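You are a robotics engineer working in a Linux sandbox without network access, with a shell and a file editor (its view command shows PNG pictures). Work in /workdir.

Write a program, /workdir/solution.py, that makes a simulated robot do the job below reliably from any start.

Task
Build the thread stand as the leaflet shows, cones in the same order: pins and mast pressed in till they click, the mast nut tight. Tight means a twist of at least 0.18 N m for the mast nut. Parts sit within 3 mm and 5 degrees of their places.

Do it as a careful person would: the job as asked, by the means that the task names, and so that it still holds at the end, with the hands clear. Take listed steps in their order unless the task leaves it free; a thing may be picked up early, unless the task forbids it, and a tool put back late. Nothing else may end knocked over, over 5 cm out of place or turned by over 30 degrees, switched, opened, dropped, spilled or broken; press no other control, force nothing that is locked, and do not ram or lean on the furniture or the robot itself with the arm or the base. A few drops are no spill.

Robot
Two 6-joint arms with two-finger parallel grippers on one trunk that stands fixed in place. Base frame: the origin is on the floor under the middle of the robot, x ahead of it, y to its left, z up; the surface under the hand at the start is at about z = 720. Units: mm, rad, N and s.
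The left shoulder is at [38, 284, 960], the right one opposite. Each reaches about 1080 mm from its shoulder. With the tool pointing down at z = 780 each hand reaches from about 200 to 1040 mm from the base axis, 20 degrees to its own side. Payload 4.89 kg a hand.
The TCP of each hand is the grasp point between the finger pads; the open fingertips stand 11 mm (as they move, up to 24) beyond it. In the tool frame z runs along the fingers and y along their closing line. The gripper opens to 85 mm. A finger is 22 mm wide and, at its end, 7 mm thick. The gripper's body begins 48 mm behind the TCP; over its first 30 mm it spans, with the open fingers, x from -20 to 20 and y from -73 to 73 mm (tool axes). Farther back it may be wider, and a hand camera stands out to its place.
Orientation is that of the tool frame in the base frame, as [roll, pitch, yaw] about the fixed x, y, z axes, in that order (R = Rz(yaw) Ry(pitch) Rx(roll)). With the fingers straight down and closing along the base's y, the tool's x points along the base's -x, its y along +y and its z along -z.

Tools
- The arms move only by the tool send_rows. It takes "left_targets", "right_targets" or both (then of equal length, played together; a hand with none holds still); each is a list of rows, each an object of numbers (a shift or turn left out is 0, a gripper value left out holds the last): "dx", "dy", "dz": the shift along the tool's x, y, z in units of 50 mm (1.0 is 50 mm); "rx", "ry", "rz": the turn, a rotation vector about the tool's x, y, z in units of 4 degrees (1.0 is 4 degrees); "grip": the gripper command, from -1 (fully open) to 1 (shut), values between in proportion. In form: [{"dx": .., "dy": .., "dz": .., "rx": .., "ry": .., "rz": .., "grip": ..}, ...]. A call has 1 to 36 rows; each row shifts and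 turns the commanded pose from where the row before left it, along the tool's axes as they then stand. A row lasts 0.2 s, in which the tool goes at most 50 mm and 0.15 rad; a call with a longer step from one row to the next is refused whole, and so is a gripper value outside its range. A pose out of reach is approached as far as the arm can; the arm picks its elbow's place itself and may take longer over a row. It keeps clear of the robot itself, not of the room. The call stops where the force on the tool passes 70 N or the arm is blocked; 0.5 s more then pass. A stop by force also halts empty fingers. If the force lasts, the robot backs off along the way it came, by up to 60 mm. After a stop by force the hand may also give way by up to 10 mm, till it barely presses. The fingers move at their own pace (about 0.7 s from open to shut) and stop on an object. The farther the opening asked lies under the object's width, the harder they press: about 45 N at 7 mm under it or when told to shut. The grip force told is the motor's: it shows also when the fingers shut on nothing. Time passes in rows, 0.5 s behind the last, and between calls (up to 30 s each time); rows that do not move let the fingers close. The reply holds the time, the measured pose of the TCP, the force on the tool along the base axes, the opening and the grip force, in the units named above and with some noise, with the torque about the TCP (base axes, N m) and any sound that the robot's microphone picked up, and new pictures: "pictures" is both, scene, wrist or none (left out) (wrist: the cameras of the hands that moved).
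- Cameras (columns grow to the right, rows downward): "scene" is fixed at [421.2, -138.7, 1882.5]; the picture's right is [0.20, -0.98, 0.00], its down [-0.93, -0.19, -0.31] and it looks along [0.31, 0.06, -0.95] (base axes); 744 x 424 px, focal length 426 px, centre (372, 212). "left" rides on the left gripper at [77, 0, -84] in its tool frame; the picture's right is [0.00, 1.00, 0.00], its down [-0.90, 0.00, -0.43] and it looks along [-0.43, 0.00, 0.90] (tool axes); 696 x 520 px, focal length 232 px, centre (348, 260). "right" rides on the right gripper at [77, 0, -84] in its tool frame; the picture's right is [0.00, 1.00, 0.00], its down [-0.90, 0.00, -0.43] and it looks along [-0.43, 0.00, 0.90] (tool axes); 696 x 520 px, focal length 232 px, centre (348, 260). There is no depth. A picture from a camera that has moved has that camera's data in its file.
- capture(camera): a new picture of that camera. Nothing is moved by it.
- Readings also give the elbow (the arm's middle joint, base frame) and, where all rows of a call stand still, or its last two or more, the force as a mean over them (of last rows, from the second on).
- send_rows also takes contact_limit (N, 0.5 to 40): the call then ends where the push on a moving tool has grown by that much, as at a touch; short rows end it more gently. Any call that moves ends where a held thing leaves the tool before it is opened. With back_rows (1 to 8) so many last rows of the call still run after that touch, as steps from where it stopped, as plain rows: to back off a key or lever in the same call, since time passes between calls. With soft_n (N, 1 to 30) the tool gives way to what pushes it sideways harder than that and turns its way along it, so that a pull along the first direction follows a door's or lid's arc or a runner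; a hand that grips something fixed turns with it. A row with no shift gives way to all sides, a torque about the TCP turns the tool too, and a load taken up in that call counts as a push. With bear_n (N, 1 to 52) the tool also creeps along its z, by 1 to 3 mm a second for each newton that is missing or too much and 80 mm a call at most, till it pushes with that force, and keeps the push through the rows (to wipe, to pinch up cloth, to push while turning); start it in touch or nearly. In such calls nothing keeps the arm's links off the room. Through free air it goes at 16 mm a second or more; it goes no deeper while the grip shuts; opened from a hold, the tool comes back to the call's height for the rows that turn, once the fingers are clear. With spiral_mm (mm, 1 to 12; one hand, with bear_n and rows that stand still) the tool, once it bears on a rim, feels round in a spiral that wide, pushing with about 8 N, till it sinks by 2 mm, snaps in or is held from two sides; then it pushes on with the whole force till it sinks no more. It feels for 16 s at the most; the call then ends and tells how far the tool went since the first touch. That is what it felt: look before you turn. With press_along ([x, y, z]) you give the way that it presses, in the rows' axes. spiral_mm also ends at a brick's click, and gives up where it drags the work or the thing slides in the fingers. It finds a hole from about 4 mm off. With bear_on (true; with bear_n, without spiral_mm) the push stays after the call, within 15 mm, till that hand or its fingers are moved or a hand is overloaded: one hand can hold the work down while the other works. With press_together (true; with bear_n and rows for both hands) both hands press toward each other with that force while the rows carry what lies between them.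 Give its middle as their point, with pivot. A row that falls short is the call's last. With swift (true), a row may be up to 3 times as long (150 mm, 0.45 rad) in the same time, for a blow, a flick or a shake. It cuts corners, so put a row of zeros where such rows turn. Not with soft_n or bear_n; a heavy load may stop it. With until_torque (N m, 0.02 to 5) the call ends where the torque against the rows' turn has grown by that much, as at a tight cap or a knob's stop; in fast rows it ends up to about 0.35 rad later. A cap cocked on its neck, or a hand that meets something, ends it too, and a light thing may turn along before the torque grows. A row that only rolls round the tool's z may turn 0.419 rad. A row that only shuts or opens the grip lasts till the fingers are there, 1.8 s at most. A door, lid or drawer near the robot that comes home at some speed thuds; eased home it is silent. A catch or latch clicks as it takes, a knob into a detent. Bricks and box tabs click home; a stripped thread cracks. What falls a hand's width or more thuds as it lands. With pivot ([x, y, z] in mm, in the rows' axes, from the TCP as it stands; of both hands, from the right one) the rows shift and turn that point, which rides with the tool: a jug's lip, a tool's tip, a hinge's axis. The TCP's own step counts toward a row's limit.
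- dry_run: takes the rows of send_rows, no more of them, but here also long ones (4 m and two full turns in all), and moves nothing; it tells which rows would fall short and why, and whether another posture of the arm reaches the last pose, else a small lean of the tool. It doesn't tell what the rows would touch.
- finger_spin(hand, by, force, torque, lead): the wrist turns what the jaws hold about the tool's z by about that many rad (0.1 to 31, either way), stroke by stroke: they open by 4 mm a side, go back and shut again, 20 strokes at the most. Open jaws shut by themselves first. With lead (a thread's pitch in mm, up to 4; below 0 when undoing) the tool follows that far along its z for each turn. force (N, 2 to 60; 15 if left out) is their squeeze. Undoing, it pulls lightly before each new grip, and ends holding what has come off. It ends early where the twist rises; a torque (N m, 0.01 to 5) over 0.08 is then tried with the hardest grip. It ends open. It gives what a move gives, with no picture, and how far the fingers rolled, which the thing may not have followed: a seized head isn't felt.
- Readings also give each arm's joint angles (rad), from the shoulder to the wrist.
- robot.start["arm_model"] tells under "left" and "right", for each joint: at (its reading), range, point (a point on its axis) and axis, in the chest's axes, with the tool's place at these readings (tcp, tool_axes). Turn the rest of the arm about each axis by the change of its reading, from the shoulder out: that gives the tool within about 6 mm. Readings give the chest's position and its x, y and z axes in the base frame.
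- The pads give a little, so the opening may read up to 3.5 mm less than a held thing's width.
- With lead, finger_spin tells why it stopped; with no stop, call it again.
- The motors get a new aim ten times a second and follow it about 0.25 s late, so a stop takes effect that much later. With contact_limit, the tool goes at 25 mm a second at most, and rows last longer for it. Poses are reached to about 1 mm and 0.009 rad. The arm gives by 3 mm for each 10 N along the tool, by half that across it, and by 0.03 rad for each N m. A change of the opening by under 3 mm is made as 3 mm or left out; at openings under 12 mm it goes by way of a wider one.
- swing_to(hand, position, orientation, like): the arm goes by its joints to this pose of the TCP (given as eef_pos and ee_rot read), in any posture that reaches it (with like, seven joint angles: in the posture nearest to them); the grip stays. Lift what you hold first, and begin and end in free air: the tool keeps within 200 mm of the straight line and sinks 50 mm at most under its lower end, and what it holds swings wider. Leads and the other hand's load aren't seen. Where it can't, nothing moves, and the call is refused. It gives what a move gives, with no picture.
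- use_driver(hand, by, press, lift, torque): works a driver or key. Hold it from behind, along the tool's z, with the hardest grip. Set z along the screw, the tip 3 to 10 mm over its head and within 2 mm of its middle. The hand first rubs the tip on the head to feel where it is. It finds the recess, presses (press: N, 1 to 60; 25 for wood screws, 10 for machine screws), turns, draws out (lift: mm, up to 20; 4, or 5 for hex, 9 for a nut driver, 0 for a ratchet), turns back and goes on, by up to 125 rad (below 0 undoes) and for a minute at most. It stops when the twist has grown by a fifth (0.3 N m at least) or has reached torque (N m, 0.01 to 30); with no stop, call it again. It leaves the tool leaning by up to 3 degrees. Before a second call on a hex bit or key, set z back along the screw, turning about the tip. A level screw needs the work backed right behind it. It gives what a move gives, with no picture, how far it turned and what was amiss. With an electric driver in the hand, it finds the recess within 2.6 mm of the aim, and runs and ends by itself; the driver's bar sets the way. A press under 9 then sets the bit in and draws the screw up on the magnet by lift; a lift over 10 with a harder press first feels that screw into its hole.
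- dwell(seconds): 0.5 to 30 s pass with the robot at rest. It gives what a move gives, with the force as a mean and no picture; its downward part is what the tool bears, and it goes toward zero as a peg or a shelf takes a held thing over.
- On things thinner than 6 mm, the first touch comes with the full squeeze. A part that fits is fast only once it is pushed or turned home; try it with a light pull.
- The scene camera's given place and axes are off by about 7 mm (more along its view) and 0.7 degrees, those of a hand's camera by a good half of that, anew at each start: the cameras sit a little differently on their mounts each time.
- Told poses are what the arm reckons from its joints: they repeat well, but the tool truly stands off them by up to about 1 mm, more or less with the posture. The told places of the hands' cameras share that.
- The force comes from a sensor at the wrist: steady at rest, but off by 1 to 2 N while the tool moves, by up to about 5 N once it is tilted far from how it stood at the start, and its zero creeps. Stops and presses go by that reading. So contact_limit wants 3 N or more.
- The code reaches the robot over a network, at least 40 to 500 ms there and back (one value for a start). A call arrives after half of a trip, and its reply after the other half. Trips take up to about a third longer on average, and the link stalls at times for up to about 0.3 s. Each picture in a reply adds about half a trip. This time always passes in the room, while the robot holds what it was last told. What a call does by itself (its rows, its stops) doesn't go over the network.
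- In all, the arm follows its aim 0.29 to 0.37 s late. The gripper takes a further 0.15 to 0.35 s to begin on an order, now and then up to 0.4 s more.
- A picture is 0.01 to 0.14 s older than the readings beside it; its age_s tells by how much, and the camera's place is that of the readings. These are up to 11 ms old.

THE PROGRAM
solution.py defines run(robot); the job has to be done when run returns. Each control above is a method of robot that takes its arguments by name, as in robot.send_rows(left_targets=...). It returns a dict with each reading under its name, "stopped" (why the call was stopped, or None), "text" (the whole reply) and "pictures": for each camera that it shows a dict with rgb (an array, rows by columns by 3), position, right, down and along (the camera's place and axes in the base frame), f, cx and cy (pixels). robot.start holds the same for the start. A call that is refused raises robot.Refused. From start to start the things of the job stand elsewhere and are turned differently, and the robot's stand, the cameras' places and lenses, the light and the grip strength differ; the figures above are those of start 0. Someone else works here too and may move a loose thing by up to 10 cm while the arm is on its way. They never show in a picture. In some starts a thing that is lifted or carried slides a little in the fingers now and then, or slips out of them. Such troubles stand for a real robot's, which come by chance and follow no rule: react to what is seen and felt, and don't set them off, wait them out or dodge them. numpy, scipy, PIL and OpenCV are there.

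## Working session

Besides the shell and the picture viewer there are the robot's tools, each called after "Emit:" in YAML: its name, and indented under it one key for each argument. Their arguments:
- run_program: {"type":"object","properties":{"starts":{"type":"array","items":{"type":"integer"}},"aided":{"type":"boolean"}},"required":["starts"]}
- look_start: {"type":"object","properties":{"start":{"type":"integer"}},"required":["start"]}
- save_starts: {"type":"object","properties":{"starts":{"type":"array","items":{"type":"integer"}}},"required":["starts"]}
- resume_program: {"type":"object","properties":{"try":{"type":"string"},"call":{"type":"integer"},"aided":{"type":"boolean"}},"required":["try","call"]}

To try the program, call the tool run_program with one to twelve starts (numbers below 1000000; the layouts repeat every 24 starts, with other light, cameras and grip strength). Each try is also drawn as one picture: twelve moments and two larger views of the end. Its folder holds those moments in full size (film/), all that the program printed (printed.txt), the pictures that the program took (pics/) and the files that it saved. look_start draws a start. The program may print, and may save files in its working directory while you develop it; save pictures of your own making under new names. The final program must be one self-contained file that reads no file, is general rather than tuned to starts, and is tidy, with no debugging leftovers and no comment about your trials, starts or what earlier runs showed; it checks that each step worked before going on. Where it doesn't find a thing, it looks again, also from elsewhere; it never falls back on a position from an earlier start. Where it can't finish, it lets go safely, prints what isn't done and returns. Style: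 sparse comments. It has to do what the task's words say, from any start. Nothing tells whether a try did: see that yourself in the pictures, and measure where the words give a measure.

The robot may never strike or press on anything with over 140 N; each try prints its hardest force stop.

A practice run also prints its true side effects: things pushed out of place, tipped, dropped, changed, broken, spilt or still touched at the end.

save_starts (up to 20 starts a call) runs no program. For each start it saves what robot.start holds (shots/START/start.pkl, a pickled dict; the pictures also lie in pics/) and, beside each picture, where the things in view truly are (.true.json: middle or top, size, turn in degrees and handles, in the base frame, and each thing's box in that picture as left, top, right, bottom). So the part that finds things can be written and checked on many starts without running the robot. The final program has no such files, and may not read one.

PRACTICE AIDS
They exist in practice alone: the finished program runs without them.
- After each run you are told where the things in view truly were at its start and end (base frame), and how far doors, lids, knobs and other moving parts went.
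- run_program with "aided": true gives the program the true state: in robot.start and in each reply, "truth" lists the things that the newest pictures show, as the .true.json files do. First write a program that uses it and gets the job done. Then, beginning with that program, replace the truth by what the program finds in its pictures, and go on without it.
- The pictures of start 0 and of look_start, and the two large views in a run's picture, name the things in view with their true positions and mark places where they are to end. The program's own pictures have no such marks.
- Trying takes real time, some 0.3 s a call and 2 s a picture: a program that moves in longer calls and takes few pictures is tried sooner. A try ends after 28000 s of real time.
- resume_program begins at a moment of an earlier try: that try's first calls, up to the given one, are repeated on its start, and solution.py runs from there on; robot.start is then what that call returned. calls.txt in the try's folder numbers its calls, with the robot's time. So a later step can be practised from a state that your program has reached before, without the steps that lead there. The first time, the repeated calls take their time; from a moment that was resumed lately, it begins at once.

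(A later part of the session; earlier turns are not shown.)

```bash
cd /workdir && sed -n 341,680p src/f_job.py
```

```text
                break
            self.duds.append(near[0].middle)
        if found:
            self.adopt(found)

    def inspect(self, thing, suspects):
        """Close views of a thing from three sides."""
        bench, height = self.bench, max(150, 0.7 * np.ptp(thing.kind.skin, axis=0).max(), 1.25 * np.ptp(thing.skin[:, 2]))
        bench.suspects = suspects
        try:
            rounds = [[bench.vantage(arm, thing.middle, arm.bearing(thing.p) + turn, height)
                       for turn in (np.pi, 1.2, -1.2)] for arm in self.arms]
            ways = min(rounds, key=lambda ways: sum(min(way.cost, 30) for way in ways))
            views = [self.look_from(way.arm, way.q) for way in ways
                     if way.cost < np.inf and bench.route(way.arm, way.q, 85)[2] > 3]
        finally:
            bench.suspects = []
        self.ascend(ways[0].arm)
        return views

    def adopt(self, part):
        """A part that only needs to lie on its seat may stay if it is found there."""
        for seat in self.bench.seats:
            if str(seat) == str(part) and part.kind in (PAD, HOLDER, CONE, GUIDE) and mismatch(part, seat) < 4:
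                return self.bench.fill(seat)
        self.bench.things.append(part)
        self.strays.append(part)


class Job(Stocktaker):
    def __init__(self, robot):
        super().__init__(robot)
        self.doubt = False
        self.prepared_for = None

    def seats_for(self, kind):
        return [seat for seat in self.bench.seats if seat.kind is kind]

    # ---- mounting

    def approach(self, way):
        """Brings the load just over its seat, aiming at what it has to go on or in."""
        arm, seat, yaw = way.arm, way.part, way.q[3]
        fitting = SEATS[seat.kind]
        side = heading(yaw + np.pi / 2)
        aside = 45 * side * np.sign(side @ (arm.shoulder - seat.p)) * (seat.kind in (HOLDER, GUIDE))
        self.carry(arm, moved(holding(arm, seat, yaw, fitting.hover), aside))
        view = self.look(arm)
        self.locate(seat, view)
        place = copy.copy(seat)
        if seat.kind in BENEATH:
            kind, level = BENEATH[seat.kind]
            expected = Thing(kind, seat.p + UP * (level - fitting.level), seat.R)
            found, match = fit([view], expected, (5, 3, 2, 1.5), leeway=(3, 3, 1))
            note("under", expected, found.p - expected.p, match)  #DEV
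            if match > 0.55 and apart(found.p, expected.p) < 5:
                place.p = place.p + found.p - expected.p
        self.move(arm, holding(arm, place, yaw, fitting.hover))
        arm.idle_force = arm.force
        if not self.move(arm, holding(arm, place, yaw, fitting.entry + 5), contact_limit=5):
            arm.settle(place.p, arm.held.p)

    def peck(self, arm, seat, sure=False):
        """One try at the seat; returns how high over it the load stops."""
        height = self.lower(arm, seat)
        if seat.kind in PRESSED:
            self.push(arm, 20 if sure or height < SEATS[seat.kind].caught else 14)
        return arm.load().p[2] - seat.p[2]

    def insert(self, arm, seat):
        """Lets the load down, trying round the aim till it clicks or sinks in. It may have slid in the fingers."""
        fitting, aim, tries = SEATS[seat.kind], arm.aim.copy(), []
        for ahead, aside in PECKS:
            q = moved(aim, spin(aim[3]) @ [ahead, aside, 0] * fitting.step)
            if tries:
                self.move(arm, moved(arm.aim, UP * (aim[2] - arm.aim[2])), q)
            tries.append((self.peck(arm, seat), q))
            if arm.clicked or seat.kind is not PIN and tries[-1][0] < fitting.caught:
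                return
            aim[2] = max(aim[2], arm.p[2] + 4 + fitting.entry * (seat.kind in PRESSED))
            low, q = min(tries, key=lambda t: t[0])
            if low < -15:
                break
            if max(height for height, _ in tries) - low > fitting.dip:
                if low < tries[-1][0]:
                    self.move(arm, moved(arm.aim, UP * (aim[2] - arm.aim[2])), np.r_[q[:2], aim[2:]])
                if self.peck(arm, seat, True) < low + fitting.dip / 2:
                    return
        self.move(arm, moved(arm.aim, UP * (aim[2] - arm.aim[2] + 10)))
        raise Trouble(f"the {seat} did not find its way into its place")

    def press(self, seat):
        """Presses a pin or the mast home with shut fingertips; returns whether it is home."""
        top, ways = seat.at(0, 0, seat.kind.height), []
        for arm in self.arms:
            yaws = arm.bearing(top) + np.radians(np.arange(-180, 181, 12))
            q = np.array([np.r_[top + UP * fingertip(0), yaw, 0] for yaw in yaws])
            others = self.bench.having([t for t in self.bench.things if apart(t.p, top) > 6 or t.kind is BASE])
            cost = others.rate(arm, np.stack([q, moved(q, 20 * UP)]), 0)
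            ways.append(Way(cost.min(), arm, q=q[cost.argmin()]))
        way = cheapest(ways)
        if way.cost == np.inf:
            return False
        arm = way.arm
        self.go(arm, moved(way.q, 20 * UP), 0)
        arm.settle(top)
        arm.clicked = False
        touched = self.move(arm, moved(arm.aim, -25 * UP), contact_limit=5)
        if touched:
            self.push(arm, 36)
            self.push(arm, 12)
        home = touched and (arm.clicked or abs(arm.p[2] - way.q[2]) < 1.2)
        self.move(arm, moved(way.q, 20 * UP))
        return home

    def screw(self, arm, way, most, **options):
        """Turns the nut till the twist rises; returns how far the fingers rolled and why they stopped."""
        rolled, stopped = 0.0, None
        while not stopped and rolled < most:
            reply = arm.read(self.robot.finger_spin(hand=arm.side, by=12 * way, force=20, lead=float(way), **options))
            rolled, stopped = rolled + max(abs(reply["fingers rolled"]), 1), reply["stopped"]
            note("spin", arm.p, arm.q[3], rolled, stopped, reply.get("heard"))  #DEV
        arm.sync()
        return rolled, str(stopped)

    def tighten(self, arm):
        """Returns whether the nut ran down its whole thread and came tight; if not, it is undone."""
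        arm.held = None
        rolled, stopped = self.screw(arm, 1, 70, torque=NUT_TORQUE)
        tight = rolled > 25 and "rose to the torque" in stopped
        if not tight:
            self.screw(arm, -1, 44)
        return tight

    def mount(self, arm):
        bench, kind = self.bench, arm.held.kind
        seats = [seat for seat in self.seats_for(bench.seats[0].kind) if str(seat) == str(arm.held)]
        way = cheapest(w for seat in seats for w in bench.ways(arm, seat, [arm.hold], True))
        self.attempts += 1
        if way.cost == np.inf or self.attempts > 2:
            return self.get_rid(arm)
        seat = way.part
        bench.failed.append(way.q)
        arm.clicked = False
        try:
            self.approach(way)
            self.insert(arm, seat)
        except Trouble:
            if not (kind in PRESSED and arm.clicked):
                raise
        bench.failed.pop()
        home = self.tighten(arm) if kind is NUT else arm.clicked
        standing = Thing(kind, seat.p, seat.R, seat.colour, self.base)
        bench.things.append(standing)
        self.release(arm, seat)
        if kind in PRESSED:
            home = home or self.press(seat)
        elif kind is not NUT:
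            bench.things.remove(standing)
            found, match = fit([self.look(arm)], seat, (4, 2.5, 1.5))
            note("verify", seat, found.p - seat.p, wrap(found.yaw - seat.yaw) * 100, match)  #DEV
            home = match > 0.45 and apart(found.p, seat.p) < 4.5
        if not home:
            raise Trouble(f"the {seat} is not home")
        bench.things = [thing for thing in bench.things if thing is not standing]
        bench.fill(seat)

    # ---- making room and reach

    def get_rid(self, arm):
        spots = self.bench.free_spots(arm.load(), self.views)
        way = cheapest(w for spot in spots for w in self.bench.ways(arm, spot, [arm.hold], True))
        if way.cost == np.inf:
            raise Trouble(f"there is no room to put the {arm.held} down")
        self.put_down(way)

    def set_aside(self, part, later, worth=np.inf):
        """Moves a part to a free spot from which it can be taken to its seat later, if that costs less than worth."""
        later, options = later.having([t for t in later.things if t is not part]), []
        spots = list(self.bench.free_spots(part, self.views))
        for spot in spots:
            there = self.bench.transfer(self.arms, [part], [spot])
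            if total_cost(there) < np.inf:
                onward = total_cost(later.transfer(self.arms, [spot], self.seats_for(part.kind)))
                if onward == np.inf and needs_standing(spot):  # it can be stood up in a further move
                    onward = 30 + total_cost(later.transfer(self.arms, [spot], [s for s in spots if s.upright]))
                if onward < worth:
                    options.append((total_cost(there) + onward + 8 * needs_standing(spot), there))
        if options:
            cost, (take, give) = min(options, key=lambda option: option[0])
            note("aside", part, give.part.p, cost, take.arm.side, take.q, give.q)  #DEV
            self.pick(take)
            self.put_down(give)
        return bool(options)

    def make_room(self, part):
        """Moves the loose part that is most in the way of taking this one."""
        bench = self.bench
        others = [t for kind in PARTS for t in bench.loose(kind) if t is not part]
        cleared = bench.having([t for t in bench.things if t not in others])
        way = cheapest(w for arm in self.arms for w in cleared.ways(arm, part, holds_for(part.kind)))
        if way.cost == np.inf or not others:
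            return False
        path = np.stack([way.q, backed_off(way.q, 70)])
        other = min(others, key=lambda t: bench.having([t]).clearance(way.arm, path, way.hold[0].opening).min())
        note("make room", other)  #DEV
        return self.set_aside(other, bench)

    def shove(self, part):
        """Pushes a part that no grip can get at out into the open."""
        shoves = [shove for arm in self.arms for shove in self.bench.shoves(arm, part)]
        way, stroke = min(shoves, key=lambda shove: shove[0].cost, default=(Way(np.inf), None))
        note("shove", part, way.cost, way.arm and way.arm.side, way.q, stroke)  #DEV
        if way.cost == np.inf:
            return False
        arm = way.arm
        self.reach_for(way, 0)
        self.bench.things.remove(part)
        self.doubt = True
        self.move(arm, moved(arm.aim, stroke), contact_limit=8)
        clear = moved(arm.aim, -4 * unit(stroke))
        self.move(arm, clear, moved(clear, 70 * UP))
        return True

    def draw_base_near(self):
        """Slides the base a little if no hand could stand upright over the mast."""
        base, bench = self.base, self.bench
        others = [t for t in bench.things if t is not base and t.on is not base]

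        def stretch(shift):
            top = base.p + shift + UP * 294
            return min(arm.links(np.r_[top, arm.bearing(top), 0])["stretch"] for arm in self.arms)

        if stretch(0) < MAX_STRETCH - 1.5:
            return False
        shifts = sorted((np.array([x, y, 0]) for x in range(-120, 1, 4) for y in range(-120, 121, 4)), key=norm)
        shift = next((s for s in shifts
                      if stretch(s) < MAX_STRETCH - 8 and min(t.distance(base.skin + s).min() for t in others) > 6), None)
        way = cheapest(w for arm in self.arms for w in bench.ways(arm, base, holds_for(BASE)))
        note("drag", shift, way.cost)  #DEV
        if shift is None or way.cost == np.inf:
            return False
        arm = way.arm
        self.grasp(way)
        self.move(arm, moved(arm.aim, shift * (1 + 2 / norm(shift))), step=6)
        self.move(arm, arm.q)
        arm.jaws(44)
        self.move(arm, backed_off(arm.aim, 70))
        bench.put(base, base.shifted(shift))
        self.doubt = True
        return True

    def clear_ahead(self, kind):
        """Moves a part now if it would be hard to get at once the stand is built up."""
        bench = self.bench
        before = [seat for seat in bench.seats if PARTS.index(seat.kind) < PARTS.index(kind)]
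        later = bench.having([t for t in bench.things if t.mounted or all(t.kind is not s.kind for s in before)] + before)
        for part in bench.loose(kind) if before else ():
            cost = total_cost(later.transfer(self.arms, [part], self.seats_for(kind)))
            if cost > 9:
                return self.set_aside(part, later, cost - 4)
        return False

    # ---- deciding

    def next_part(self):
        bench, kind = self.bench, self.bench.seats[0].kind
        for seat in self.missing():
            if seat.kind is kind:
                raise Trouble(f"the {seat} was not found")
        if self.prepared_for is not kind:
            if self.draw_base_near() or self.clear_ahead(GUIDE) or self.clear_ahead(NUT):
                return
            self.prepared_for = kind
        parts = [part for part in bench.loose(kind) if part in self.strays][:1] or bench.loose(kind)
        take, give = bench.transfer(self.arms, parts, self.seats_for(kind))
        note("====", kind.name, take.cost, give.cost, take.arm and take.arm.side, take.q, give.q)  #DEV
        part = take.part or parts[0]
        if (take.part is None or needs_standing(part)) and self.set_aside(part, bench):
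            return
        if take.part is None:
            if self.make_room(part) or self.shove(part):
                return
            bench.things.remove(part)
            self.duds.append(part.middle)
            raise Trouble(f"the {part} is out of reach")
        self.pick(take)

    def step(self):
        for arm in self.arms:
            if arm.table is None:
                return self.check_camera(arm)
            if arm.held:
                return self.mount(arm)
        if not self.stock:
            self.take_stock()
        elif self.doubt:
            self.review()
        else:
            return self.next_part()
        self.doubt = False

    def build(self):
        """Works till the stand is built or nothing helps any more; returns what last went wrong."""
        idle, trouble = 0, None
        while self.bench.seats and idle < PATIENCE and self.futile < SEARCHES:
            left = len(self.bench.seats)
            try:
                self.step()
            except (Trouble, self.robot.Refused) as caught:
                note("TROUBLE", caught)  #DEV
                trouble, self.doubt = caught, True
            if len(self.bench.seats) < left:
                idle, self.doubt = 0, False
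            else:
                idle += 1
        return trouble

    def let_go(self):
        for arm in self.arms:
            try:
                if arm.held:
                    self.get_rid(arm)
                self.park(arm)
            except (Trouble, self.robot.Refused) as trouble:
                print(f"The {arm.side} hand could not withdraw: {trouble}.")


def run(robot):
    robot = dev.Rec(robot)  #DEV
    global REC; REC = robot  #DEV
    job = Job(robot)
    trouble = job.build()
    job.let_go()
    if job.bench.seats:
        print(f"Not finished: {trouble}. Still to mount: {', '.join(map(str, job.bench.seats))}.")
        robot.capture(camera="scene")  #DEV
```

```bash
cd /workdir && cat rp.py h.py t32.py; cat core.py; cat t28.py; cat build.py; cat rp1.log rp2.log; ls -la cases
```

```text
# replays a logged run with the source that made it; dumps every stray search to cases/
import sys,os,glob,pickle,numpy as np,dev
run,srcdir=sys.argv[1],sys.argv[2]; d=glob.glob(f'/workdir/runs/{run}')[0]; L=dev.log(d)
os.makedirs(f'/workdir/tmp/{run}',exist_ok=True); os.chdir(f'/workdir/tmp/{run}')
G={'__name__':'sol'}
import types; mod=types.ModuleType('sol'); sys.modules['sol']=mod; G=mod.__dict__
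for f in sorted(glob.glob(f'/workdir/{srcdir}/[a-y]_*.py')): exec(compile(open(f).read(),f,'exec'),G)
for f in sys.argv[3:]: exec(compile(open('/workdir/'+f).read(),f,'exec'),G)
class End(Exception): pass
class R:
    def __init__(s): s.start=L[0][2]; s.n=0; s.clock=0; s.Refused=KeyError
    def __getattr__(s,name):
        def call(**kw):
            s.n+=1
            if s.n>=len(L): raise End('log ended')
            if L[s.n][0]!=name: raise End(f'diverged at {s.n}')
            rep=dict(L[s.n][2]); s.clock=rep.get('clock',s.clock)
            if rep.get('pictures'): rep['pictures']={k:dev.pic(p) for k,p in rep['pictures'].items()}
            return rep
        return call
rob=R(); G['REC']=rob; G['note']=lambda *a:None; G['dev']=dev
_look=G['Hands'].look
def look(self,arm):
    v=_look(self,arm); v.n=rob.n; return v
G['Hands'].look=look
plain=lambda t:dict(kind=t.kind.name,p=t.p.copy(),R=t.R.copy(),colour=t.colour,mounted=t.mounted,on=t.on.kind.name if t.on else None)
cases=[]; S=G['Stocktaker']; _seek=S.seek; _insp=S.inspect; _adopt=S.adopt
def seek(self,wanted,views,earlier):
    b=self.bench
    cases.append(dict(run=run,n=rob.n,wanted=plain(wanted),things=[plain(t) for t in b.things],seats=[plain(t) for t in b.seats],stock=[plain(t) for t in self.stock],z=b.z,wall=b.wall,views=[v.n for v in views],earlier=[v.n for v in earlier],inspections=[],adopted=None))
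    _seek(self,wanted,views,earlier)
def inspect(self,thing,*a):
    vs=_insp(self,thing,*a); cases[-1]['inspections'].append((plain(thing),[v.n for v in vs])); return vs
def adopt(self,part):
    cases[-1]['adopted']=plain(part); _adopt(self,part)
S.seek,S.inspect,S.adopt=seek,inspect,adopt
job=G['Job'](rob)
try: job.build()
except Exception as e: print(run,'ended',repr(e),rob.n,len(L))
os.makedirs('/workdir/cases',exist_ok=True); pickle.dump(cases,open(f'/workdir/cases/{run}.pkl','wb')); print(run,len(cases),'cases')
from core import *
KINDS={k.name:k for k in (BASE,RACK,BOARD,PEDESTAL,CRADLE,TRESTLE,LEAFLET,PIN,PAD,HOLDER,CONE,MAST,GUIDE,NUT)}
TRUE={'pin':'spool pin','pad':'pad','holder':'holder','cone':'thread cone','mast':'mast','guide':'guide','nut':'nut'}
def things(ds,pool=None):
    out=[Thing(KINDS[d['kind']],d['p'].copy(),d['R'].copy(),d['colour'],None,d['mounted']) for d in ds]
    for t,d in zip(out,ds):
        if d['on']: t.on=next(o for o in (pool or out) if o.kind.name==d['on'])
    return out
def bench_of(c):
    b=Bench(); b.z,b.wall=c['z'],c['wall']; b.things=things(c['things']); b.seats=things(c['seats'],b.things); return b
def truth_of(c,L,b,lo,hi):
    """true centres of unaccounted parts of the wanted kind"""
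    w=c['wanted']; out={}
    for i in range(lo,min(hi+1,len(L))):
        for t in L[i][2].get('truth',[]):
            if TRUE[w['kind']] in t['name'] and w['colour'] in t['name'] and 'board' not in t['name'] and not(w['kind']=='mast' and 'nut' in t['name']) and 'cradle' not in t['name']:
                p=np.array(t['centre'],float)
                if all(norm(p-k.middle)>8 for k in b.all(KINDS[w['kind']])): out[tuple(np.round(p/10))]=(p,t.get('tilt'))
    return list(out.values())
def load_cases(pattern='*'):
    for f in sorted(glob.glob(f'/workdir/cases/{pattern}.pkl')):
        cs=pickle.load(open(f,'rb'))
        if not cs: continue
        L,view,z=replay(cs[0]['run'])
        for k,c in enumerate(cs): yield k,c,L,view
# leads and close recognition for each stray search; argv: pattern, [cases]
from h import *
import sys,core,os
cv2.setNumThreads(1)
pat=sys.argv[1]; only=[int(a) for a in sys.argv[2:]]
last=None
for k,c,L,view in load_cases(pat):
    if only and k not in only: continue
    if not c['earlier'] or os.environ.get('KIND',c['wanted']['kind'])!=c['wanted']['kind']: continue
    b=bench_of(c); hi=max([c['n']]+[i for _,ids in c['inspections'] for i in ids])
    tr=truth_of(c,L,b,c['views'][0],hi)
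    MANUAL={('024_start122',3):(906,-69,727),('024_start120',6):(973,-108,727)}
    if c['wanted']['kind'] in('mast','nut'): tr=[(np.array(MANUAL[c['run'],k]),0)] if (c['run'],k) in MANUAL else [(things([{**c['adopted'],'on':None}])[0].middle,0)] if c['adopted'] and not c['adopted']['on'] and c['run']!='024_start122' else []
    if not only and (not tr or last is not None and len(tr)==1 and norm(tr[0][0]-last)<3): continue
    if tr: last=tr[0][0]
    j=Job(FakeRobot(L[0][2])); j.bench=b; j.stock=things(c['stock']); j.base=b.one(BASE)
    wanted=[s for s in b.seats if s.kind.name==c['wanted']['kind'] and s.colour==c['wanted']['colour']][0]
    views=[view(i) for i in c['views']]; earlier=[view(i) for i in c['earlier']]
    log=[]
    def inspect(t,*_):
        lead,ids=min(c['inspections'],key=lambda x:apart(things([{**x[0],'on':None}])[0].middle,t.middle))
        d=apart(things([{**lead,'on':None}])[0].middle,t.middle)
        return [view(i) for i in ids] if d<70 else nearest(views,t.middle)
    err=lambda p: min([norm(p-t[0]) for t in tr],default=-1)
    def note(*a):
        if a[0]=='guesses': log.append('leads '+' '.join(f'{s:.2f}@{err(p):.0f}' for p,s in a[2][:5]))
        if a[0]=='recognised': log.append(f'rec {a[4]:.2f}@{err(a[2]):.0f} t{np.degrees(np.arccos(a[3][2])):.0f}')
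    core.note=note; j.inspect=inspect; j.adopt=lambda p: log.append(f'ADOPT@{err(p.middle):.1f}')
    t0=time.time(); j.seek(wanted,views,earlier)
    print(c['run'][-3:],k,c['wanted']['colour'],c['wanted']['kind'],[t[1] for t in tr],*log,f'{time.time()-t0:.0f}s',flush=True)
import glob as _g
for _f in sorted(_g.glob('/workdir/src/[a-y]_*.py')): exec(compile(open(_f).read(),_f,'exec'))
note=lambda *a: None
np.set_printoptions(suppress=True,precision=2,linewidth=170)
import dev, data, glob, pickle, time
from mont import mont
class FakeRobot:
    def __init__(s,start): s.start=start
def load_survey(start):
    L=dev.log(glob.glob(f'/workdir/runs/01[123]_start{start}')[0])
    arms={s:Arm(FakeRobot(L[0][2]),s) for s in ('left','right')}; V={'left':[],'right':[]}
    for name,kw,rep in L[1:]:
        if name=='send_rows':
            for s in arms:
                if s+'_targets' in kw: arms[s].read(rep)
        elif kw['camera'] in arms: V[kw['camera']].append(View(dev.pic(rep['pictures'][kw['camera']]),arms[kw['camera']]))
    return arms,V,L[0][2]['truth']+[t for _,_,r in L[1:] for t in r.get('truth',[])]
def save(ims,cols,scale=1,name='a'):
    mont([np.ascontiguousarray(np.clip(i if i.ndim==3 else np.dstack([i]*3),0,255).astype(np.uint8)[...,::-1]) for i in ims],cols,f'/workdir/v/{name}.png',scale)
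def overlay(view,things,zoom=3,pad=25,box=None,text=''):
    pts=[]
    for t in things:
        e=edge_points(view,t,view.hand); pts.append(view.project(t.to_world(e[:,0])))
    pts=np.concatenate(pts) if pts else np.zeros((0,2))
    if box is None:
        c=(pts.min(0)+pts.max(0))/2 if len(pts) else view.project(things[0].p); h=(np.ptp(pts,axis=0).max()/2+pad) if len(pts) else 60
    else: c,h=np.array(box[:2]),box[2]
    S=zoom if zoom>20 else int(2*h*zoom); k=S/(2*h)
    M=np.array([[-k,0,S/2+k*c[0]],[0,-k,S/2+k*c[1]]])
    im=cv2.warpAffine(np.clip(view.rgb,0,255).astype(np.uint8),M,(S,S),flags=cv2.INTER_CUBIC)
    for p in pts@M[:,:2].T+M[:,2]: cv2.circle(im,(int(p[0]*8),int(p[1]*8)),8,(0,255,0),-1,cv2.LINE_AA,3)
    cv2.putText(im,text,(2,12),0,0.42,(255,0,255),1)
    return im
def calibrated(s):
    arms,V,T=load_survey(s); cal=pickle.load(open('/workdir/cal.pkl','rb'))
    for side,a in arms.items():
        a.camera_fix,a.table,a.table_colour=cal[s,side]; a.table=getattr(a,"table",None) or 720
        for v in V[side]: v.refresh()
    T=list({(t['name'],round(t['centre'][0]),round(t['centre'][1])):t for t in T}.values())
    return arms,V,T
class _A: pass
def old(path,width=85):
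    rep=pickle.load(open('/workdir/runs/'+path+'.pkl','rb')); side,p=list(rep['pictures'].items())[0]
    a=_A(); a.held=None; a.camera_fix=np.load('/workdir/fix_l.npy' if side=='left' else '/workdir/fix_c.npy'); a.table=getattr(a,"table",None) or 720; a.width=width
    M=np.array([p['right'],p['down'],p['along']]); a.R=M.T@np.array([[0,1,0],[-.9,0,-.43],[-.43,0,.9]]); a.p=np.array(p['position'])-a.R@[77,0,-84]
    a.table_colour=np.full(3,140.); v=View(p,a); P=Plan((700,0),(250,500),10).level(720); a.table_colour=np.median(v.sample(v.rgb,P)[v.shows(P)],0)
    return v
def replay(run):
    """views of a dev run by call number, with the calibration that the run found"""
    L=dev.log(run if '/' in str(run) else glob.glob(f'/workdir/runs/{run}*')[0])
    arms={s:Arm(FakeRobot(L[0][2]),s) for s in ('left','right')}; V={}; lazy={}
    import copy
    for i,(name,kw,rep) in enumerate(L[1:],1):
        if name!='capture':
            for s in arms:
                if s+'_eef_pos' in rep: arms[s].read(rep)
        elif kw['camera'] in arms: lazy[i]=(rep['pictures'][kw['camera']],copy.copy(arms[kw['camera']]))
    cf=dev.rundir(run if '/' in str(run) else glob.glob(f'/workdir/runs/{run}*')[0])+'/cal.pkl'
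    import os
    if os.path.exists(cf): cal=pickle.load(open(cf,'rb'))
    else:
        cal={}
        for s,a in arms.items():
            ids=[i for i in lazy if lazy[i][1].side==s][:10]; vs=[]
            for i in ids: v=View(dev.pic(lazy[i][0]),lazy[i][1]); v.arm=a; vs.append(v)
            P=Plan((700,0),(250,400),10).level(720); a.table_colour=np.median([np.median(v.sample(v.rgb,P)[v.shows(P)],0) for v in vs[:4]],0)
            fix,z=calibrate(vs[4:],find_guide(vs[:4],Plan(),738)); cal[s]=(fix,z-28,a.table_colour)
        pickle.dump(cal,open(cf,'wb'))
    def view(i):
        p,a=lazy[i]; a.camera_fix,a.table,a.table_colour=cal[a.side]; a.table=getattr(a,"table",None) or 720
        return View(dev.pic(p),a)
    return L,view,np.mean([c[1] for c in cal.values()])
import sys,glob,re
for d in sorted(glob.glob(f'/workdir/runs/{sys.argv[1]}*'),key=lambda d:int(d.split('start')[-1])):
    if len(sys.argv)>2 and d.split('start')[-1] not in sys.argv[2:]: continue
    print('==',d.split('/')[-1]); last=None
    for l in open(d+'/notes.txt'):
        w=l.split(); k=w[2] if len(w)>2 else ''
        if k not in('INJECT','LOST','TROUBLE','recognised','aside','make','pruned','tight','drag','stop','shove') or 'slipped out' in l: continue
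        if k=='LOST' and last=='INJECT' or k=='stop' and 'left the tool' in l: continue
        last=k; l=re.sub(r'\s+',' ',l.strip()); l=re.sub(r'(\d{2,})\.\d*',r'\1',l).replace('[ ','[').replace(' ]',']').replace('recognised','rec').replace('TROUBLE the','!!').replace(' False','')
        if k=='aside': l=l[:l.index(']')+12]
        print(' ',re.sub(r' t\d+','',l,count=1)[:110])
import glob,sys
src=''.join(open(f).read() for f in sorted(glob.glob('/workdir/src/[a-y]_*.py')))
if 'final' in sys.argv:
    src=''.join(l for l in src.splitlines(True) if '#DEV' not in l)
else:
    if len(sys.argv)>1: src+="\n\nimport sys\nsys.path.insert(0,'/workdir')\nimport dev\n"
    else:
        d=open('/workdir/dev.py').read()
        src+="\n\nimport pickle, types\n"+d[d.index('class Rec'):d.index('def rundir')]+"dev=types.SimpleNamespace(Rec=Rec,pickle=pickle)\n"
    src+='''
np.set_printoptions(suppress=True,precision=1,linewidth=250)
def note(*a):
    f=lambda x: f'{x:.2f}' if isinstance(x,float) else str(x)
    open('notes.txt','a').write(f'{REC.n} t{REC.clock:.0f} '+' '.join(map(f,a))+'\\n')
'''
    for a in sys.argv[1:]: src+=open(a).read()
open('/workdir/solution.py','w').write(src)
total 3068
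drwxr-xr-x  2 agent agent   4096 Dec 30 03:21 .
drwxr-xr-x 18 agent agent   4096 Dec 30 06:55 ..
-rw-r--r--  1 agent agent 334773 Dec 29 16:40 019_start74.pkl
-rw-r--r--  1 agent agent 158767 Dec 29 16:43 019_start77.pkl
-rw-r--r--  1 agent agent  13385 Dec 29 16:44 019_start81.pkl
-rw-r--r--  1 agent agent  12325 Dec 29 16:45 019_start90.pkl
-rw-r--r--  1 agent agent 306760 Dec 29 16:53 019_start95.pkl
-rw-r--r--  1 agent agent  96970 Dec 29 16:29 020_start100.pkl
-rw-r--r--  1 agent agent 164269 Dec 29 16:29 020_start101.pkl
-rw-r--r--  1 agent agent 206836 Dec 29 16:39 020_start102.pkl
-rw-r--r--  1 agent agent  96023 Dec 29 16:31 020_start103.pkl
-rw-r--r--  1 agent agent 124761 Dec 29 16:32 020_start104.pkl
-rw-r--r--  1 agent agent 120104 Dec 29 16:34 020_start106.pkl
-rw-r--r--  1 agent agent 136082 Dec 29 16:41 020_start108.pkl
-rw-r--r--  1 agent agent 122601 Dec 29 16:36 020_start112.pkl
-rw-r--r--  1 agent agent 121901 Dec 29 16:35 020_start113.pkl
-rw-r--r--  1 agent agent 174942 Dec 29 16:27 020_start117.pkl
-rw-r--r--  1 agent agent  89077 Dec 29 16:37 020_start99.pkl
-rw-r--r--  1 agent agent 172348 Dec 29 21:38 024_start120.pkl
-rw-r--r--  1 agent agent 154098 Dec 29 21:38 024_start122.pkl
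-rw-r--r--  1 agent agent  36481 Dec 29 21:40 024_start123.pkl
-rw-r--r--  1 agent agent  43823 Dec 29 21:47 024_start124.pkl
-rw-r--r--  1 agent agent 109614 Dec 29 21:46 024_start126.pkl
-rw-r--r--  1 agent agent 184995 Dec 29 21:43 024_start128.pkl
-rw-r--r--  1 agent agent  43992 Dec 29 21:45 024_start130.pkl
-rw-r--r--  1 agent agent  50285 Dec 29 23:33 025_start135.pkl
-rw-r--r--  1 agent agent  11953 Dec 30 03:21 028_start151.pkl
```

```bash
cd /workdir && grep -n -i "mast\|TROUBLE" runs/029_start164/notes.txt | cut -c1-220 | tail -60
```

```text
152:470 t947 INJECT mast [851.5   8.4 770.6]
153:474 t958 LOST mast [819.4  24.9 797.2] 23.90 0.00 None
154:476 t961 TROUBLE the mast slipped out of the fingers
155:516 t1031 guesses mast [(array([967.,  43., 727.]), 1.9), (array([907.,  12., 737.]), 1.47), (array([834., -76., 749.]), 1.03), (array([822.,  57., 750.]), 1.0), (array([785.,  70., 754.]), 0.98), (array([ 924., -409
156:521 t1074 recognised mast [946.9  32.9 726.8] [-0.88, -0.47, 0.02] 0.52 1.90 False
157:521 t1074 stock [('base', array([797.,  18.])), ('guide', array([706.,  54.])), ('nut', array([746.,  30.])), ('mast', array([1051.,   88.]))] missing []
158:521 t1074 ==== mast 8.00 7.20 left [935.   26.6 747.4  -2.7  -0.5] [781.7  17.7 870.   -0.    1. ]
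159:526 t1092 locate mast [-1.8  1.3  0. ] 1.39 0.73
160:528 t1096 locate mast [1.  0.4 0. ] 0.21 0.63
161:530 t1101 reach mast left [935.3  26.4 747.4  -2.6  -0.5] [-0.1  0.4 -0.4] False [ 2.4 -1.1 -0.9]
162:532 t1104 grasp mast 18.00 40.70 [ 2.5 -1.1 -1.2]
173:556 t1151 TROUBLE the mast is not home
174:594 t1213 stock [('base', array([796.,  18.])), ('guide', array([706.,  54.])), ('nut', array([746.,  30.])), ('mast', array([796.,  18.]))] missing []
175:594 t1213 ==== mast inf inf None None None
176:594 t1213 aside mast [894.2 320.  724.7] 6.80 left [782.5  17.9 911.2  -3.1  -1. ] [721.5 320.  747.1   0.    0.6]
179:603 t1248 reach mast left [783.1  18.2 911.2  -3.1  -1. ] [-0.5  0.8 -0.5] False [ 2.6 -1.4 -0.5]
180:605 t1251 grasp mast 18.00 40.90 [ 2.8 -1.  -0.6]
182:611 t1271 ==== mast 1.19 2.21 left [721.5 320.  747.1   0.    0.6] [783.1  18.2 911.2  -3.1  -1. ]
183:614 t1275 locate mast [-0.7  0.5  0. ] 0.22 0.56
184:616 t1278 locate mast [-0.1 -0.1  0. ] 0.01 0.58
185:618 t1282 reach mast left [720.6 320.  747.1   0.    0.6] [-0.2  0.3  0.6] False [ 1.8 -1.  -0.1]
186:620 t1285 grasp mast 18.00 40.80 [ 2.1 -0.9 -0.2]
193:644 t1333 TROUBLE the mast is not home
194:682 t1393 stock [('base', array([797.,  18.])), ('guide', array([706.,  54.])), ('nut', array([746.,  30.])), ('mast', array([797.,  18.]))] missing []
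195:682 t1393 ==== mast inf inf None None None
196:682 t1393 aside mast [894.7 320.  724.7] 6.80 left [782.9  17.9 911.2  -3.1  -1. ] [721.9 320.  747.1  -0.    0.6]
199:691 t1432 reach mast left [782.8  18.3 911.2  -3.1  -1. ] [ 0.1 -0.1 -0. ] False [ 2.6 -1.2 -0.9]
200:693 t1435 grasp mast 18.00 40.90 [ 2.8 -1.2 -0.6]
201:694 t1436 INJECT mast [909.7  91.5 765.5]
202:698 t1449 LOST mast [913.7  99.1 761.8] 23.90 0.00 None
203:700 t1452 TROUBLE the mast slipped out of the fingers
204:738 t1516 guesses mast [(array([899., 238., 727.]), 2.11), (array([900., 284., 731.]), 1.49), (array([899., 263., 727.]), 1.21), (array([897., 170., 727.]), 0.78), (array([816.,  48., 764.]), 0.72), (array([758.,  55
205:749 t1578 recognised mast [898.7 237.4 726.8] [-0.01, -1.0, 0.02] 0.68 2.11 False
206:749 t1578 stock [('base', array([796.,  18.])), ('guide', array([706.,  54.])), ('nut', array([746.,  30.])), ('mast', array([900., 355.]))] missing []
207:749 t1578 ==== mast 6.48 3.59 left [898.2 185.7 747.5  -1.6  -0.4] [780.3  17.9 908.2  -0.    1.2]
208:753 t1602 locate mast [0.6 0.5 0. ] -0.35 0.95
209:755 t1608 locate mast [-0.1 -0.2  0. ] 0.09 0.87
210:757 t1613 reach mast left [898.2 185.9 747.5  -1.6  -0.4] [-0.8  0.5  0.1] False [ 2.3 -1.4 -0.2]
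211:759 t1616 grasp mast 18.00 40.40 [ 2.6 -1.5 -0.4]
212:760 t1617 INJECT mast [822.1   7.6 794.2]
213:764 t1630 LOST mast [808.5  11.  794.9] 23.90 0.00 None
214:766 t1633 TROUBLE the mast slipped out of the fingers
215:804 t1691 guesses mast [(array([980.,   9., 727.]), 2.0), (array([878., -48., 733.]), 1.38), (array([1012.,   29.,  738.]), 0.78), (array([ 918., -410.,  844.]), 0.32), (array([797.,  18., 856.]), 0.03)]
216:809 t1736 recognised mast [981.    9.3 726.8] [0.87, 0.49, 0.02] 0.60 2.00 False
217:809 t1736 stock [('base', array([797.,  18.])), ('guide', array([706.,  54.])), ('nut', array([746.,  30.])), ('mast', array([878., -49.]))] missing []
218:809 t1736 ==== mast inf inf None None None
219:809 t1736 aside mast [566.6 208.  724.7] 25.14 right [896.4 -38.9 745.3  -2.5  -0. ] [566.6 187.3 745.3   1.6  -0. ]
220:814 t1768 locate mast [0.8 1.6 0. ] 0.40 1.00
221:816 t1771 locate mast [0.1 0.4 0. ] 0.03 1.00
222:818 t1775 reach mast right [897.3 -36.8 745.3  -2.5  -0. ] [-0.3 -0.2 -0.4] False [ 0.7 -0.8 -0.6]
223:820 t1778 grasp mast 18.00 41.00 [ 0.8 -0.6  0.1]
225:826 t1799 ==== mast 1.30 2.20 right [566.6  35.2 747.1   1.6   0.6] [782.9  17.7 911.2   3.1  -1. ]
226:829 t1806 locate mast [-1.5 -0.4  0. ] 0.83 0.81
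227:831 t1809 locate mast [0.1 0.4 0. ] 0.08 0.83
228:833 t1814 reach mast right [566.8  35.3 747.1   1.6   0.6] [-0.1 -0.2 -0.4] False [-0.1 -0.6  1.2]
229:835 t1817 grasp mast 18.00 41.10 [-1.1 -1.4  0.8]
240:859 t1870 under mast [0.4 0.7 0. ] 0.46
246:868 t1914 TROUBLE the nut is not where it was
256:928 t2070 TROUBLE the fingers did not close on the nut
276:1055 t2390 TROUBLE the nut slipped out of the fingers
```

```bash
cd /workdir && tail -5 runs/029_start164/printed.txt | cut -c1-400; tail -8 runs/029_start164/notes.txt | cut -c1-200; tail -3 runs/029_start164/calls.txt | cut -c1-200; for d in runs/028_* runs/025_*; do echo $d $(tail -1 $d/notes.txt | cut -c1-20); done; cat rp1.log rp2.log
```

```text
stopped
1053 t2386 LOST nut [717.9 257.6 769.3] 33.10 0.10 None
1055 t2390 TROUBLE the nut slipped out of the fingers
1093 t2454 guesses nut [(array([709., 275., 727.]), 2.09), (array([798.,  17., 971.]), -0.07)]
1104 t2494 recognised nut [711.1 271.9 733.3] [-0.93, 0.38, 0.0] 0.01 2.09 False
1114 t2520 recognised nut [797.7  17.3 970.8] [0.0, 0.0, 1.0] 0.21 -0.07 True
1139 t2565 guesses nut [(array([632., 255., 727.]), 1.81), (array([798.,  17., 971.]), 0.02)]
1150 t2605 recognised nut [631.8 254.9 727.3] [0.0, 0.0, -1.0] 0.81 1.81 False
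1150 t2605 stock [('base', array([798.,  17.])), ('nut', array([632., 255.]))] missing []
1148 2601.7 s send_rows
1149 2601.9 s capture
1150 2604.8 s send_rows
runs/028_start144 536 t1086 spin [796.
runs/028_start145 460 t1018 spin [748.
runs/028_start146 462 t1064 spin [797.
runs/028_start147 579 t1263 spin [797.
runs/028_start148 511 t1191 spin [797.
runs/028_start149 531 t1147 spin [796.
runs/028_start150 1414 t3219 TROUBLE t
runs/028_start151 523 t1020 TROUBLE th
runs/028_start152 468 t1045 spin [747.
runs/028_start153 484 t1088 spin [746.
runs/028_start154 568 t1308 spin [746.
runs/028_start155 453 t1061 spin [796.
runs/025_start132 767 t1514 spin [ 697
runs/025_start133 520 t1035 spin [ 798
runs/025_start134 449 t894 spin [796.9
runs/025_start135 644 t1324 TROUBLE th
runs/025_start136 550 t1123 spin [797.
runs/025_start137 606 t1223 spin [796.
runs/025_start138 539 t1074 spin [797.
runs/025_start139 468 t977 spin [747.4
runs/025_start140 467 t1012 spin [796.
runs/025_start141 589 t1186 spin [746.
runs/025_start142 516 t1088 spin [746.
runs/025_start143 663 t1531 spin [830.
```

```bash
cd /workdir && grep -n -i "mast\|TROUBLE" runs/029_start165/notes.txt | cut -c1-260 | tail -32; sleep 240; cat rp1.log rp2.log; ls cases | grep 029
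```

```text
166:596 t1238 TROUBLE the mast is out of reach
167:634 t1322 guesses mast [(array([ 876., -367.,  844.]), 0.39), (array([747., -30., 857.]), 0.07)]
168:644 t1358 recognised mast [ 872.9 -366.5  844. ] [0.01, -0.0, 1.0] 0.27 0.39 True
169:654 t1387 recognised mast [746.8 -30.  856.5] [0.0, 0.0, 1.0] 0.24 0.07 True
170:680 t1430 guesses mast [(array([ 944., -224.,  727.]), 1.27), (array([714., -87., 750.]), 1.2), (array([785., -46., 748.]), 1.19), (array([ 977., -488.,  727.]), 0.98), (array([1032., -502.,  727.]), 0.92), (array([ 940., -370.,  731.]), 0.89)]
171:691 t1496 recognised mast [ 943.5 -217.1  727.1] [0.04, 1.0, 0.02] 0.15 1.27 False
172:701 t1532 recognised mast [ 709.5 -145.1  749.1] [-0.0, -1.0, 0.02] 0.23 1.20 False
173:713 t1585 recognised mast [779.8 -84.3 745.1] [-0.0, -1.0, 0.02] 0.28 1.19 False
174:713 t1585 TROUBLE the mast was not found
175:750 t1648 guesses mast [(array([ 876., -366.,  844.]), 0.27), (array([747., -30., 857.]), 0.12)]
176:760 t1678 recognised mast [ 872.1 -366.5  844. ] [0.0, -0.0, 1.0] 0.30 0.27 True
177:770 t1706 recognised mast [746.9 -30.  856.5] [0.0, 0.0, 1.0] 0.25 0.12 True
178:796 t1751 guesses mast [(array([710.,  27., 749.]), 1.18), (array([1108., -537.,  727.]), 0.99), (array([1069., -510.,  727.]), 0.98), (array([ 926., -287.,  731.]), 0.95), (array([ 976., -489.,  727.]), 0.94), (array([ 944., -224.,  727.]), 0.86)]
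179:807 t1811 recognised mast [710.1  10.5 748.9] [-0.0, -1.0, 0.02] 0.23 1.18 False
180:811 t1831 recognised mast [1101.8 -582.   727.1] [-0.17, 0.99, 0.02] 0.09 0.99 False
181:815 t1842 recognised mast [1058.6 -508.7  727.1] [-0.96, 0.29, 0.02] 0.23 0.98 False
182:815 t1842 TROUBLE the mast was not found
183:853 t1914 guesses mast [(array([ 877., -367.,  844.]), 0.16), (array([747., -30., 857.]), 0.02)]
184:863 t1947 recognised mast [ 872.9 -366.5  844. ] [0.01, -0.0, 1.0] 0.32 0.16 True
185:873 t1974 recognised mast [747.  -29.7 856.5] [0.0, 0.0, 1.0] 0.25 0.02 True
186:899 t2019 guesses mast [(array([713., -87., 750.]), 1.21), (array([ 976., -489.,  727.]), 0.96), (array([ 950., -369.,  731.]), 0.95), (array([ 943., -224.,  727.]), 0.81), (array([ 921., -229.,  731.]), 0.8), (array([ 955., -298.,  731.]), 0.8)]
187:910 t2079 recognised mast [712.5  21.7 750. ] [0.01, 1.0, 0.0] 0.26 1.21 False
188:920 t2114 recognised mast [ 942.3 -478.6  727.1] [0.97, -0.24, 0.02] 0.13 0.96 False
189:932 t2157 recognised mast [ 951.9 -377.5  731.1] [0.05, -1.0, 0.02] 0.21 0.95 False
190:932 t2157 TROUBLE the mast was not found
191:970 t2222 guesses mast [(array([ 876., -367.,  844.]), 0.11), (array([747., -30., 857.]), 0.01)]
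192:980 t2252 recognised mast [ 872.5 -366.5  844. ] [0.01, -0.0, 1.0] 0.29 0.11 True
193:990 t2282 recognised mast [747.  -29.8 856.5] [0.0, 0.0, 1.0] 0.25 0.01 True
194:1016 t2326 guesses mast [(array([ 944., -224.,  727.]), 0.82), (array([713., -87., 750.]), 0.79), (array([ 924., -298.,  731.]), 0.78), (array([782.,  27., 745.]), 0.77), (array([785., -40., 748.]), 0.77), (array([ 927., -268.,  731.]), 0.72)]
195:1027 t2392 recognised mast [ 944.5 -185.5  727.1] [0.04, 1.0, 0.02] 0.15 0.82 False
196:1037 t2434 recognised mast [711.7 -27.  748.9] [-0.0, 1.0, 0.02] 0.22 0.79 False
197:1048 t2468 recognised mast [ 922.9 -328.8  731.1] [0.2, -0.98, 0.02] 0.20 0.78 False
```

```bash
cd /workdir && grep -n -i "mast\|TROUBLE" runs/029_start165/notes.txt | cut -c1-330 | sed -n 1,22p; sleep 200; cat rp1.log rp2.log; ls cases | grep 029
```

```text
3:68 t113 stock [('base', array([747., -30.])), ('pin', array([ 883., -182.])), ('pin', array([ 881., -227.])), ('pin', array([ 878., -272.])), ('pin', array([ 875., -317.])), ('mast', array([ 872., -366.])), ('pad', array([ 694., -326.])), ('pad', array([ 699., -416.])), ('pad', array([ 780., -321.])), ('pad', array([ 785., -41
111:319 t559 TROUBLE the blue cone slipped out of the fingers
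114:369 t660 stock [('base', array([747., -30.])), ('mast', array([ 872., -366.])), ('brown cone', array([994., 101.])), ('yellow cone', array([1056.,  277.])), ('white cone', array([787., 246.])), ('nut', array([ 821., -515.])), ('guide', array([609., -12.])), ('blue cone', array([884., 237.]))] missing []
147:450 t797 ==== mast 1.57 1.63 right [ 860.7 -365.8  901.1   -0.1    0.8] [735.7 -30.5 913.6  -0.    0.8]
150:459 t814 reach mast right [ 859.5 -366.   901.1   -0.1    0.8] [-0.7 -0.   0.6] False [ 1.  -0.5  0.4]
151:461 t817 grasp mast 18.00 41.70 [ 1.  -0.6  0.5]
152:462 t818 INJECT mast [ 827.1 -102.8  774.7]
153:466 t827 LOST mast [809.9 -58.1 773.9] 24.00 0.10 None
154:468 t830 TROUBLE the mast slipped out of the fingers
155:508 t890 guesses mast [(array([ 823., -122.,  741.]), 1.34), (array([ 908., -118.,  743.]), 1.32), (array([ 876., -367.,  844.]), 1.24), (array([ 849., -119.,  764.]), 1.12), (array([760.,  24., 754.]), 1.05), (array([773., -70., 750.]), 1.0)]
156:518 t945 recognised mast [ 772.  -126.6  741.4] [-0.98, -0.11, 0.14] 0.27 1.34 False
157:528 t981 recognised mast [ 877.5 -121.9  735.7] [1.0, -0.05, -0.07] 0.25 1.32 False
158:538 t1018 recognised mast [ 873.  -366.7  844. ] [0.01, -0.0, 1.0] 0.27 1.24 True
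159:564 t1084 guesses mast [(array([ 943., -225.,  727.]), 1.28), (array([ 958., -249.,  731.]), 1.28), (array([781., -67., 745.]), 1.26), (array([714., -87., 750.]), 1.18), (array([718.,  20., 749.]), 1.18), (array([714., -65., 750.]), 1.12)]
160:575 t1151 recognised mast [ 943.7 -216.9  727.1] [0.04, 1.0, 0.02] 0.17 1.28 False
161:586 t1200 recognised mast [ 962.2 -160.4  731.1] [0.03, 1.0, 0.02] 0.39 1.28 False
162:596 t1238 recognised mast [780.2  21.9 745.1] [-0.0, 1.0, 0.02] 0.26 1.26 False
163:596 t1238 stock [('base', array([747., -30.])), ('nut', array([ 821., -515.])), ('guide', array([609., -12.])), ('mast', array([ 958., -278.]))] missing []
164:596 t1238 ==== mast inf inf None None None
165:596 t1238 shove mast inf None None None
166:596 t1238 TROUBLE the mast is out of reach
167:634 t1322 guesses mast [(array([ 876., -367.,  844.]), 0.39), (array([747., -30., 857.]), 0.07)]
```

```bash
cd /workdir && grep -n "beside\|z_top" src/*.py | cut -c1-150; sleep 420; cat rp1.log rp2.log; ls cases | grep 029
```

```text
src/b_shapes.py:25:    def beside(self, p):
src/b_shapes.py:37:        self.low, self.high, self.z_top = oblong(z0, half_x, half_y), oblong(z1, half_x, half_y), z1
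src/b_shapes.py:39:    def beside(self, p):
src/d_find.py:106:    image = plan.blend(views, creaminess if kind is BASE else woodiness, z + slab.z_top)
src/d_find.py:110:        near = nearest(views, np.r_[xy, z + slab.z_top])
src/e_plan.py:156:                    level[near] = np.maximum(level[near], (piece.beside(local) < margin) * top)
029_start164 ended Done() 1150 1151
029_start164 9 cases
029_start165 11 cases
029_start164.pkl
029_start165.pkl
```

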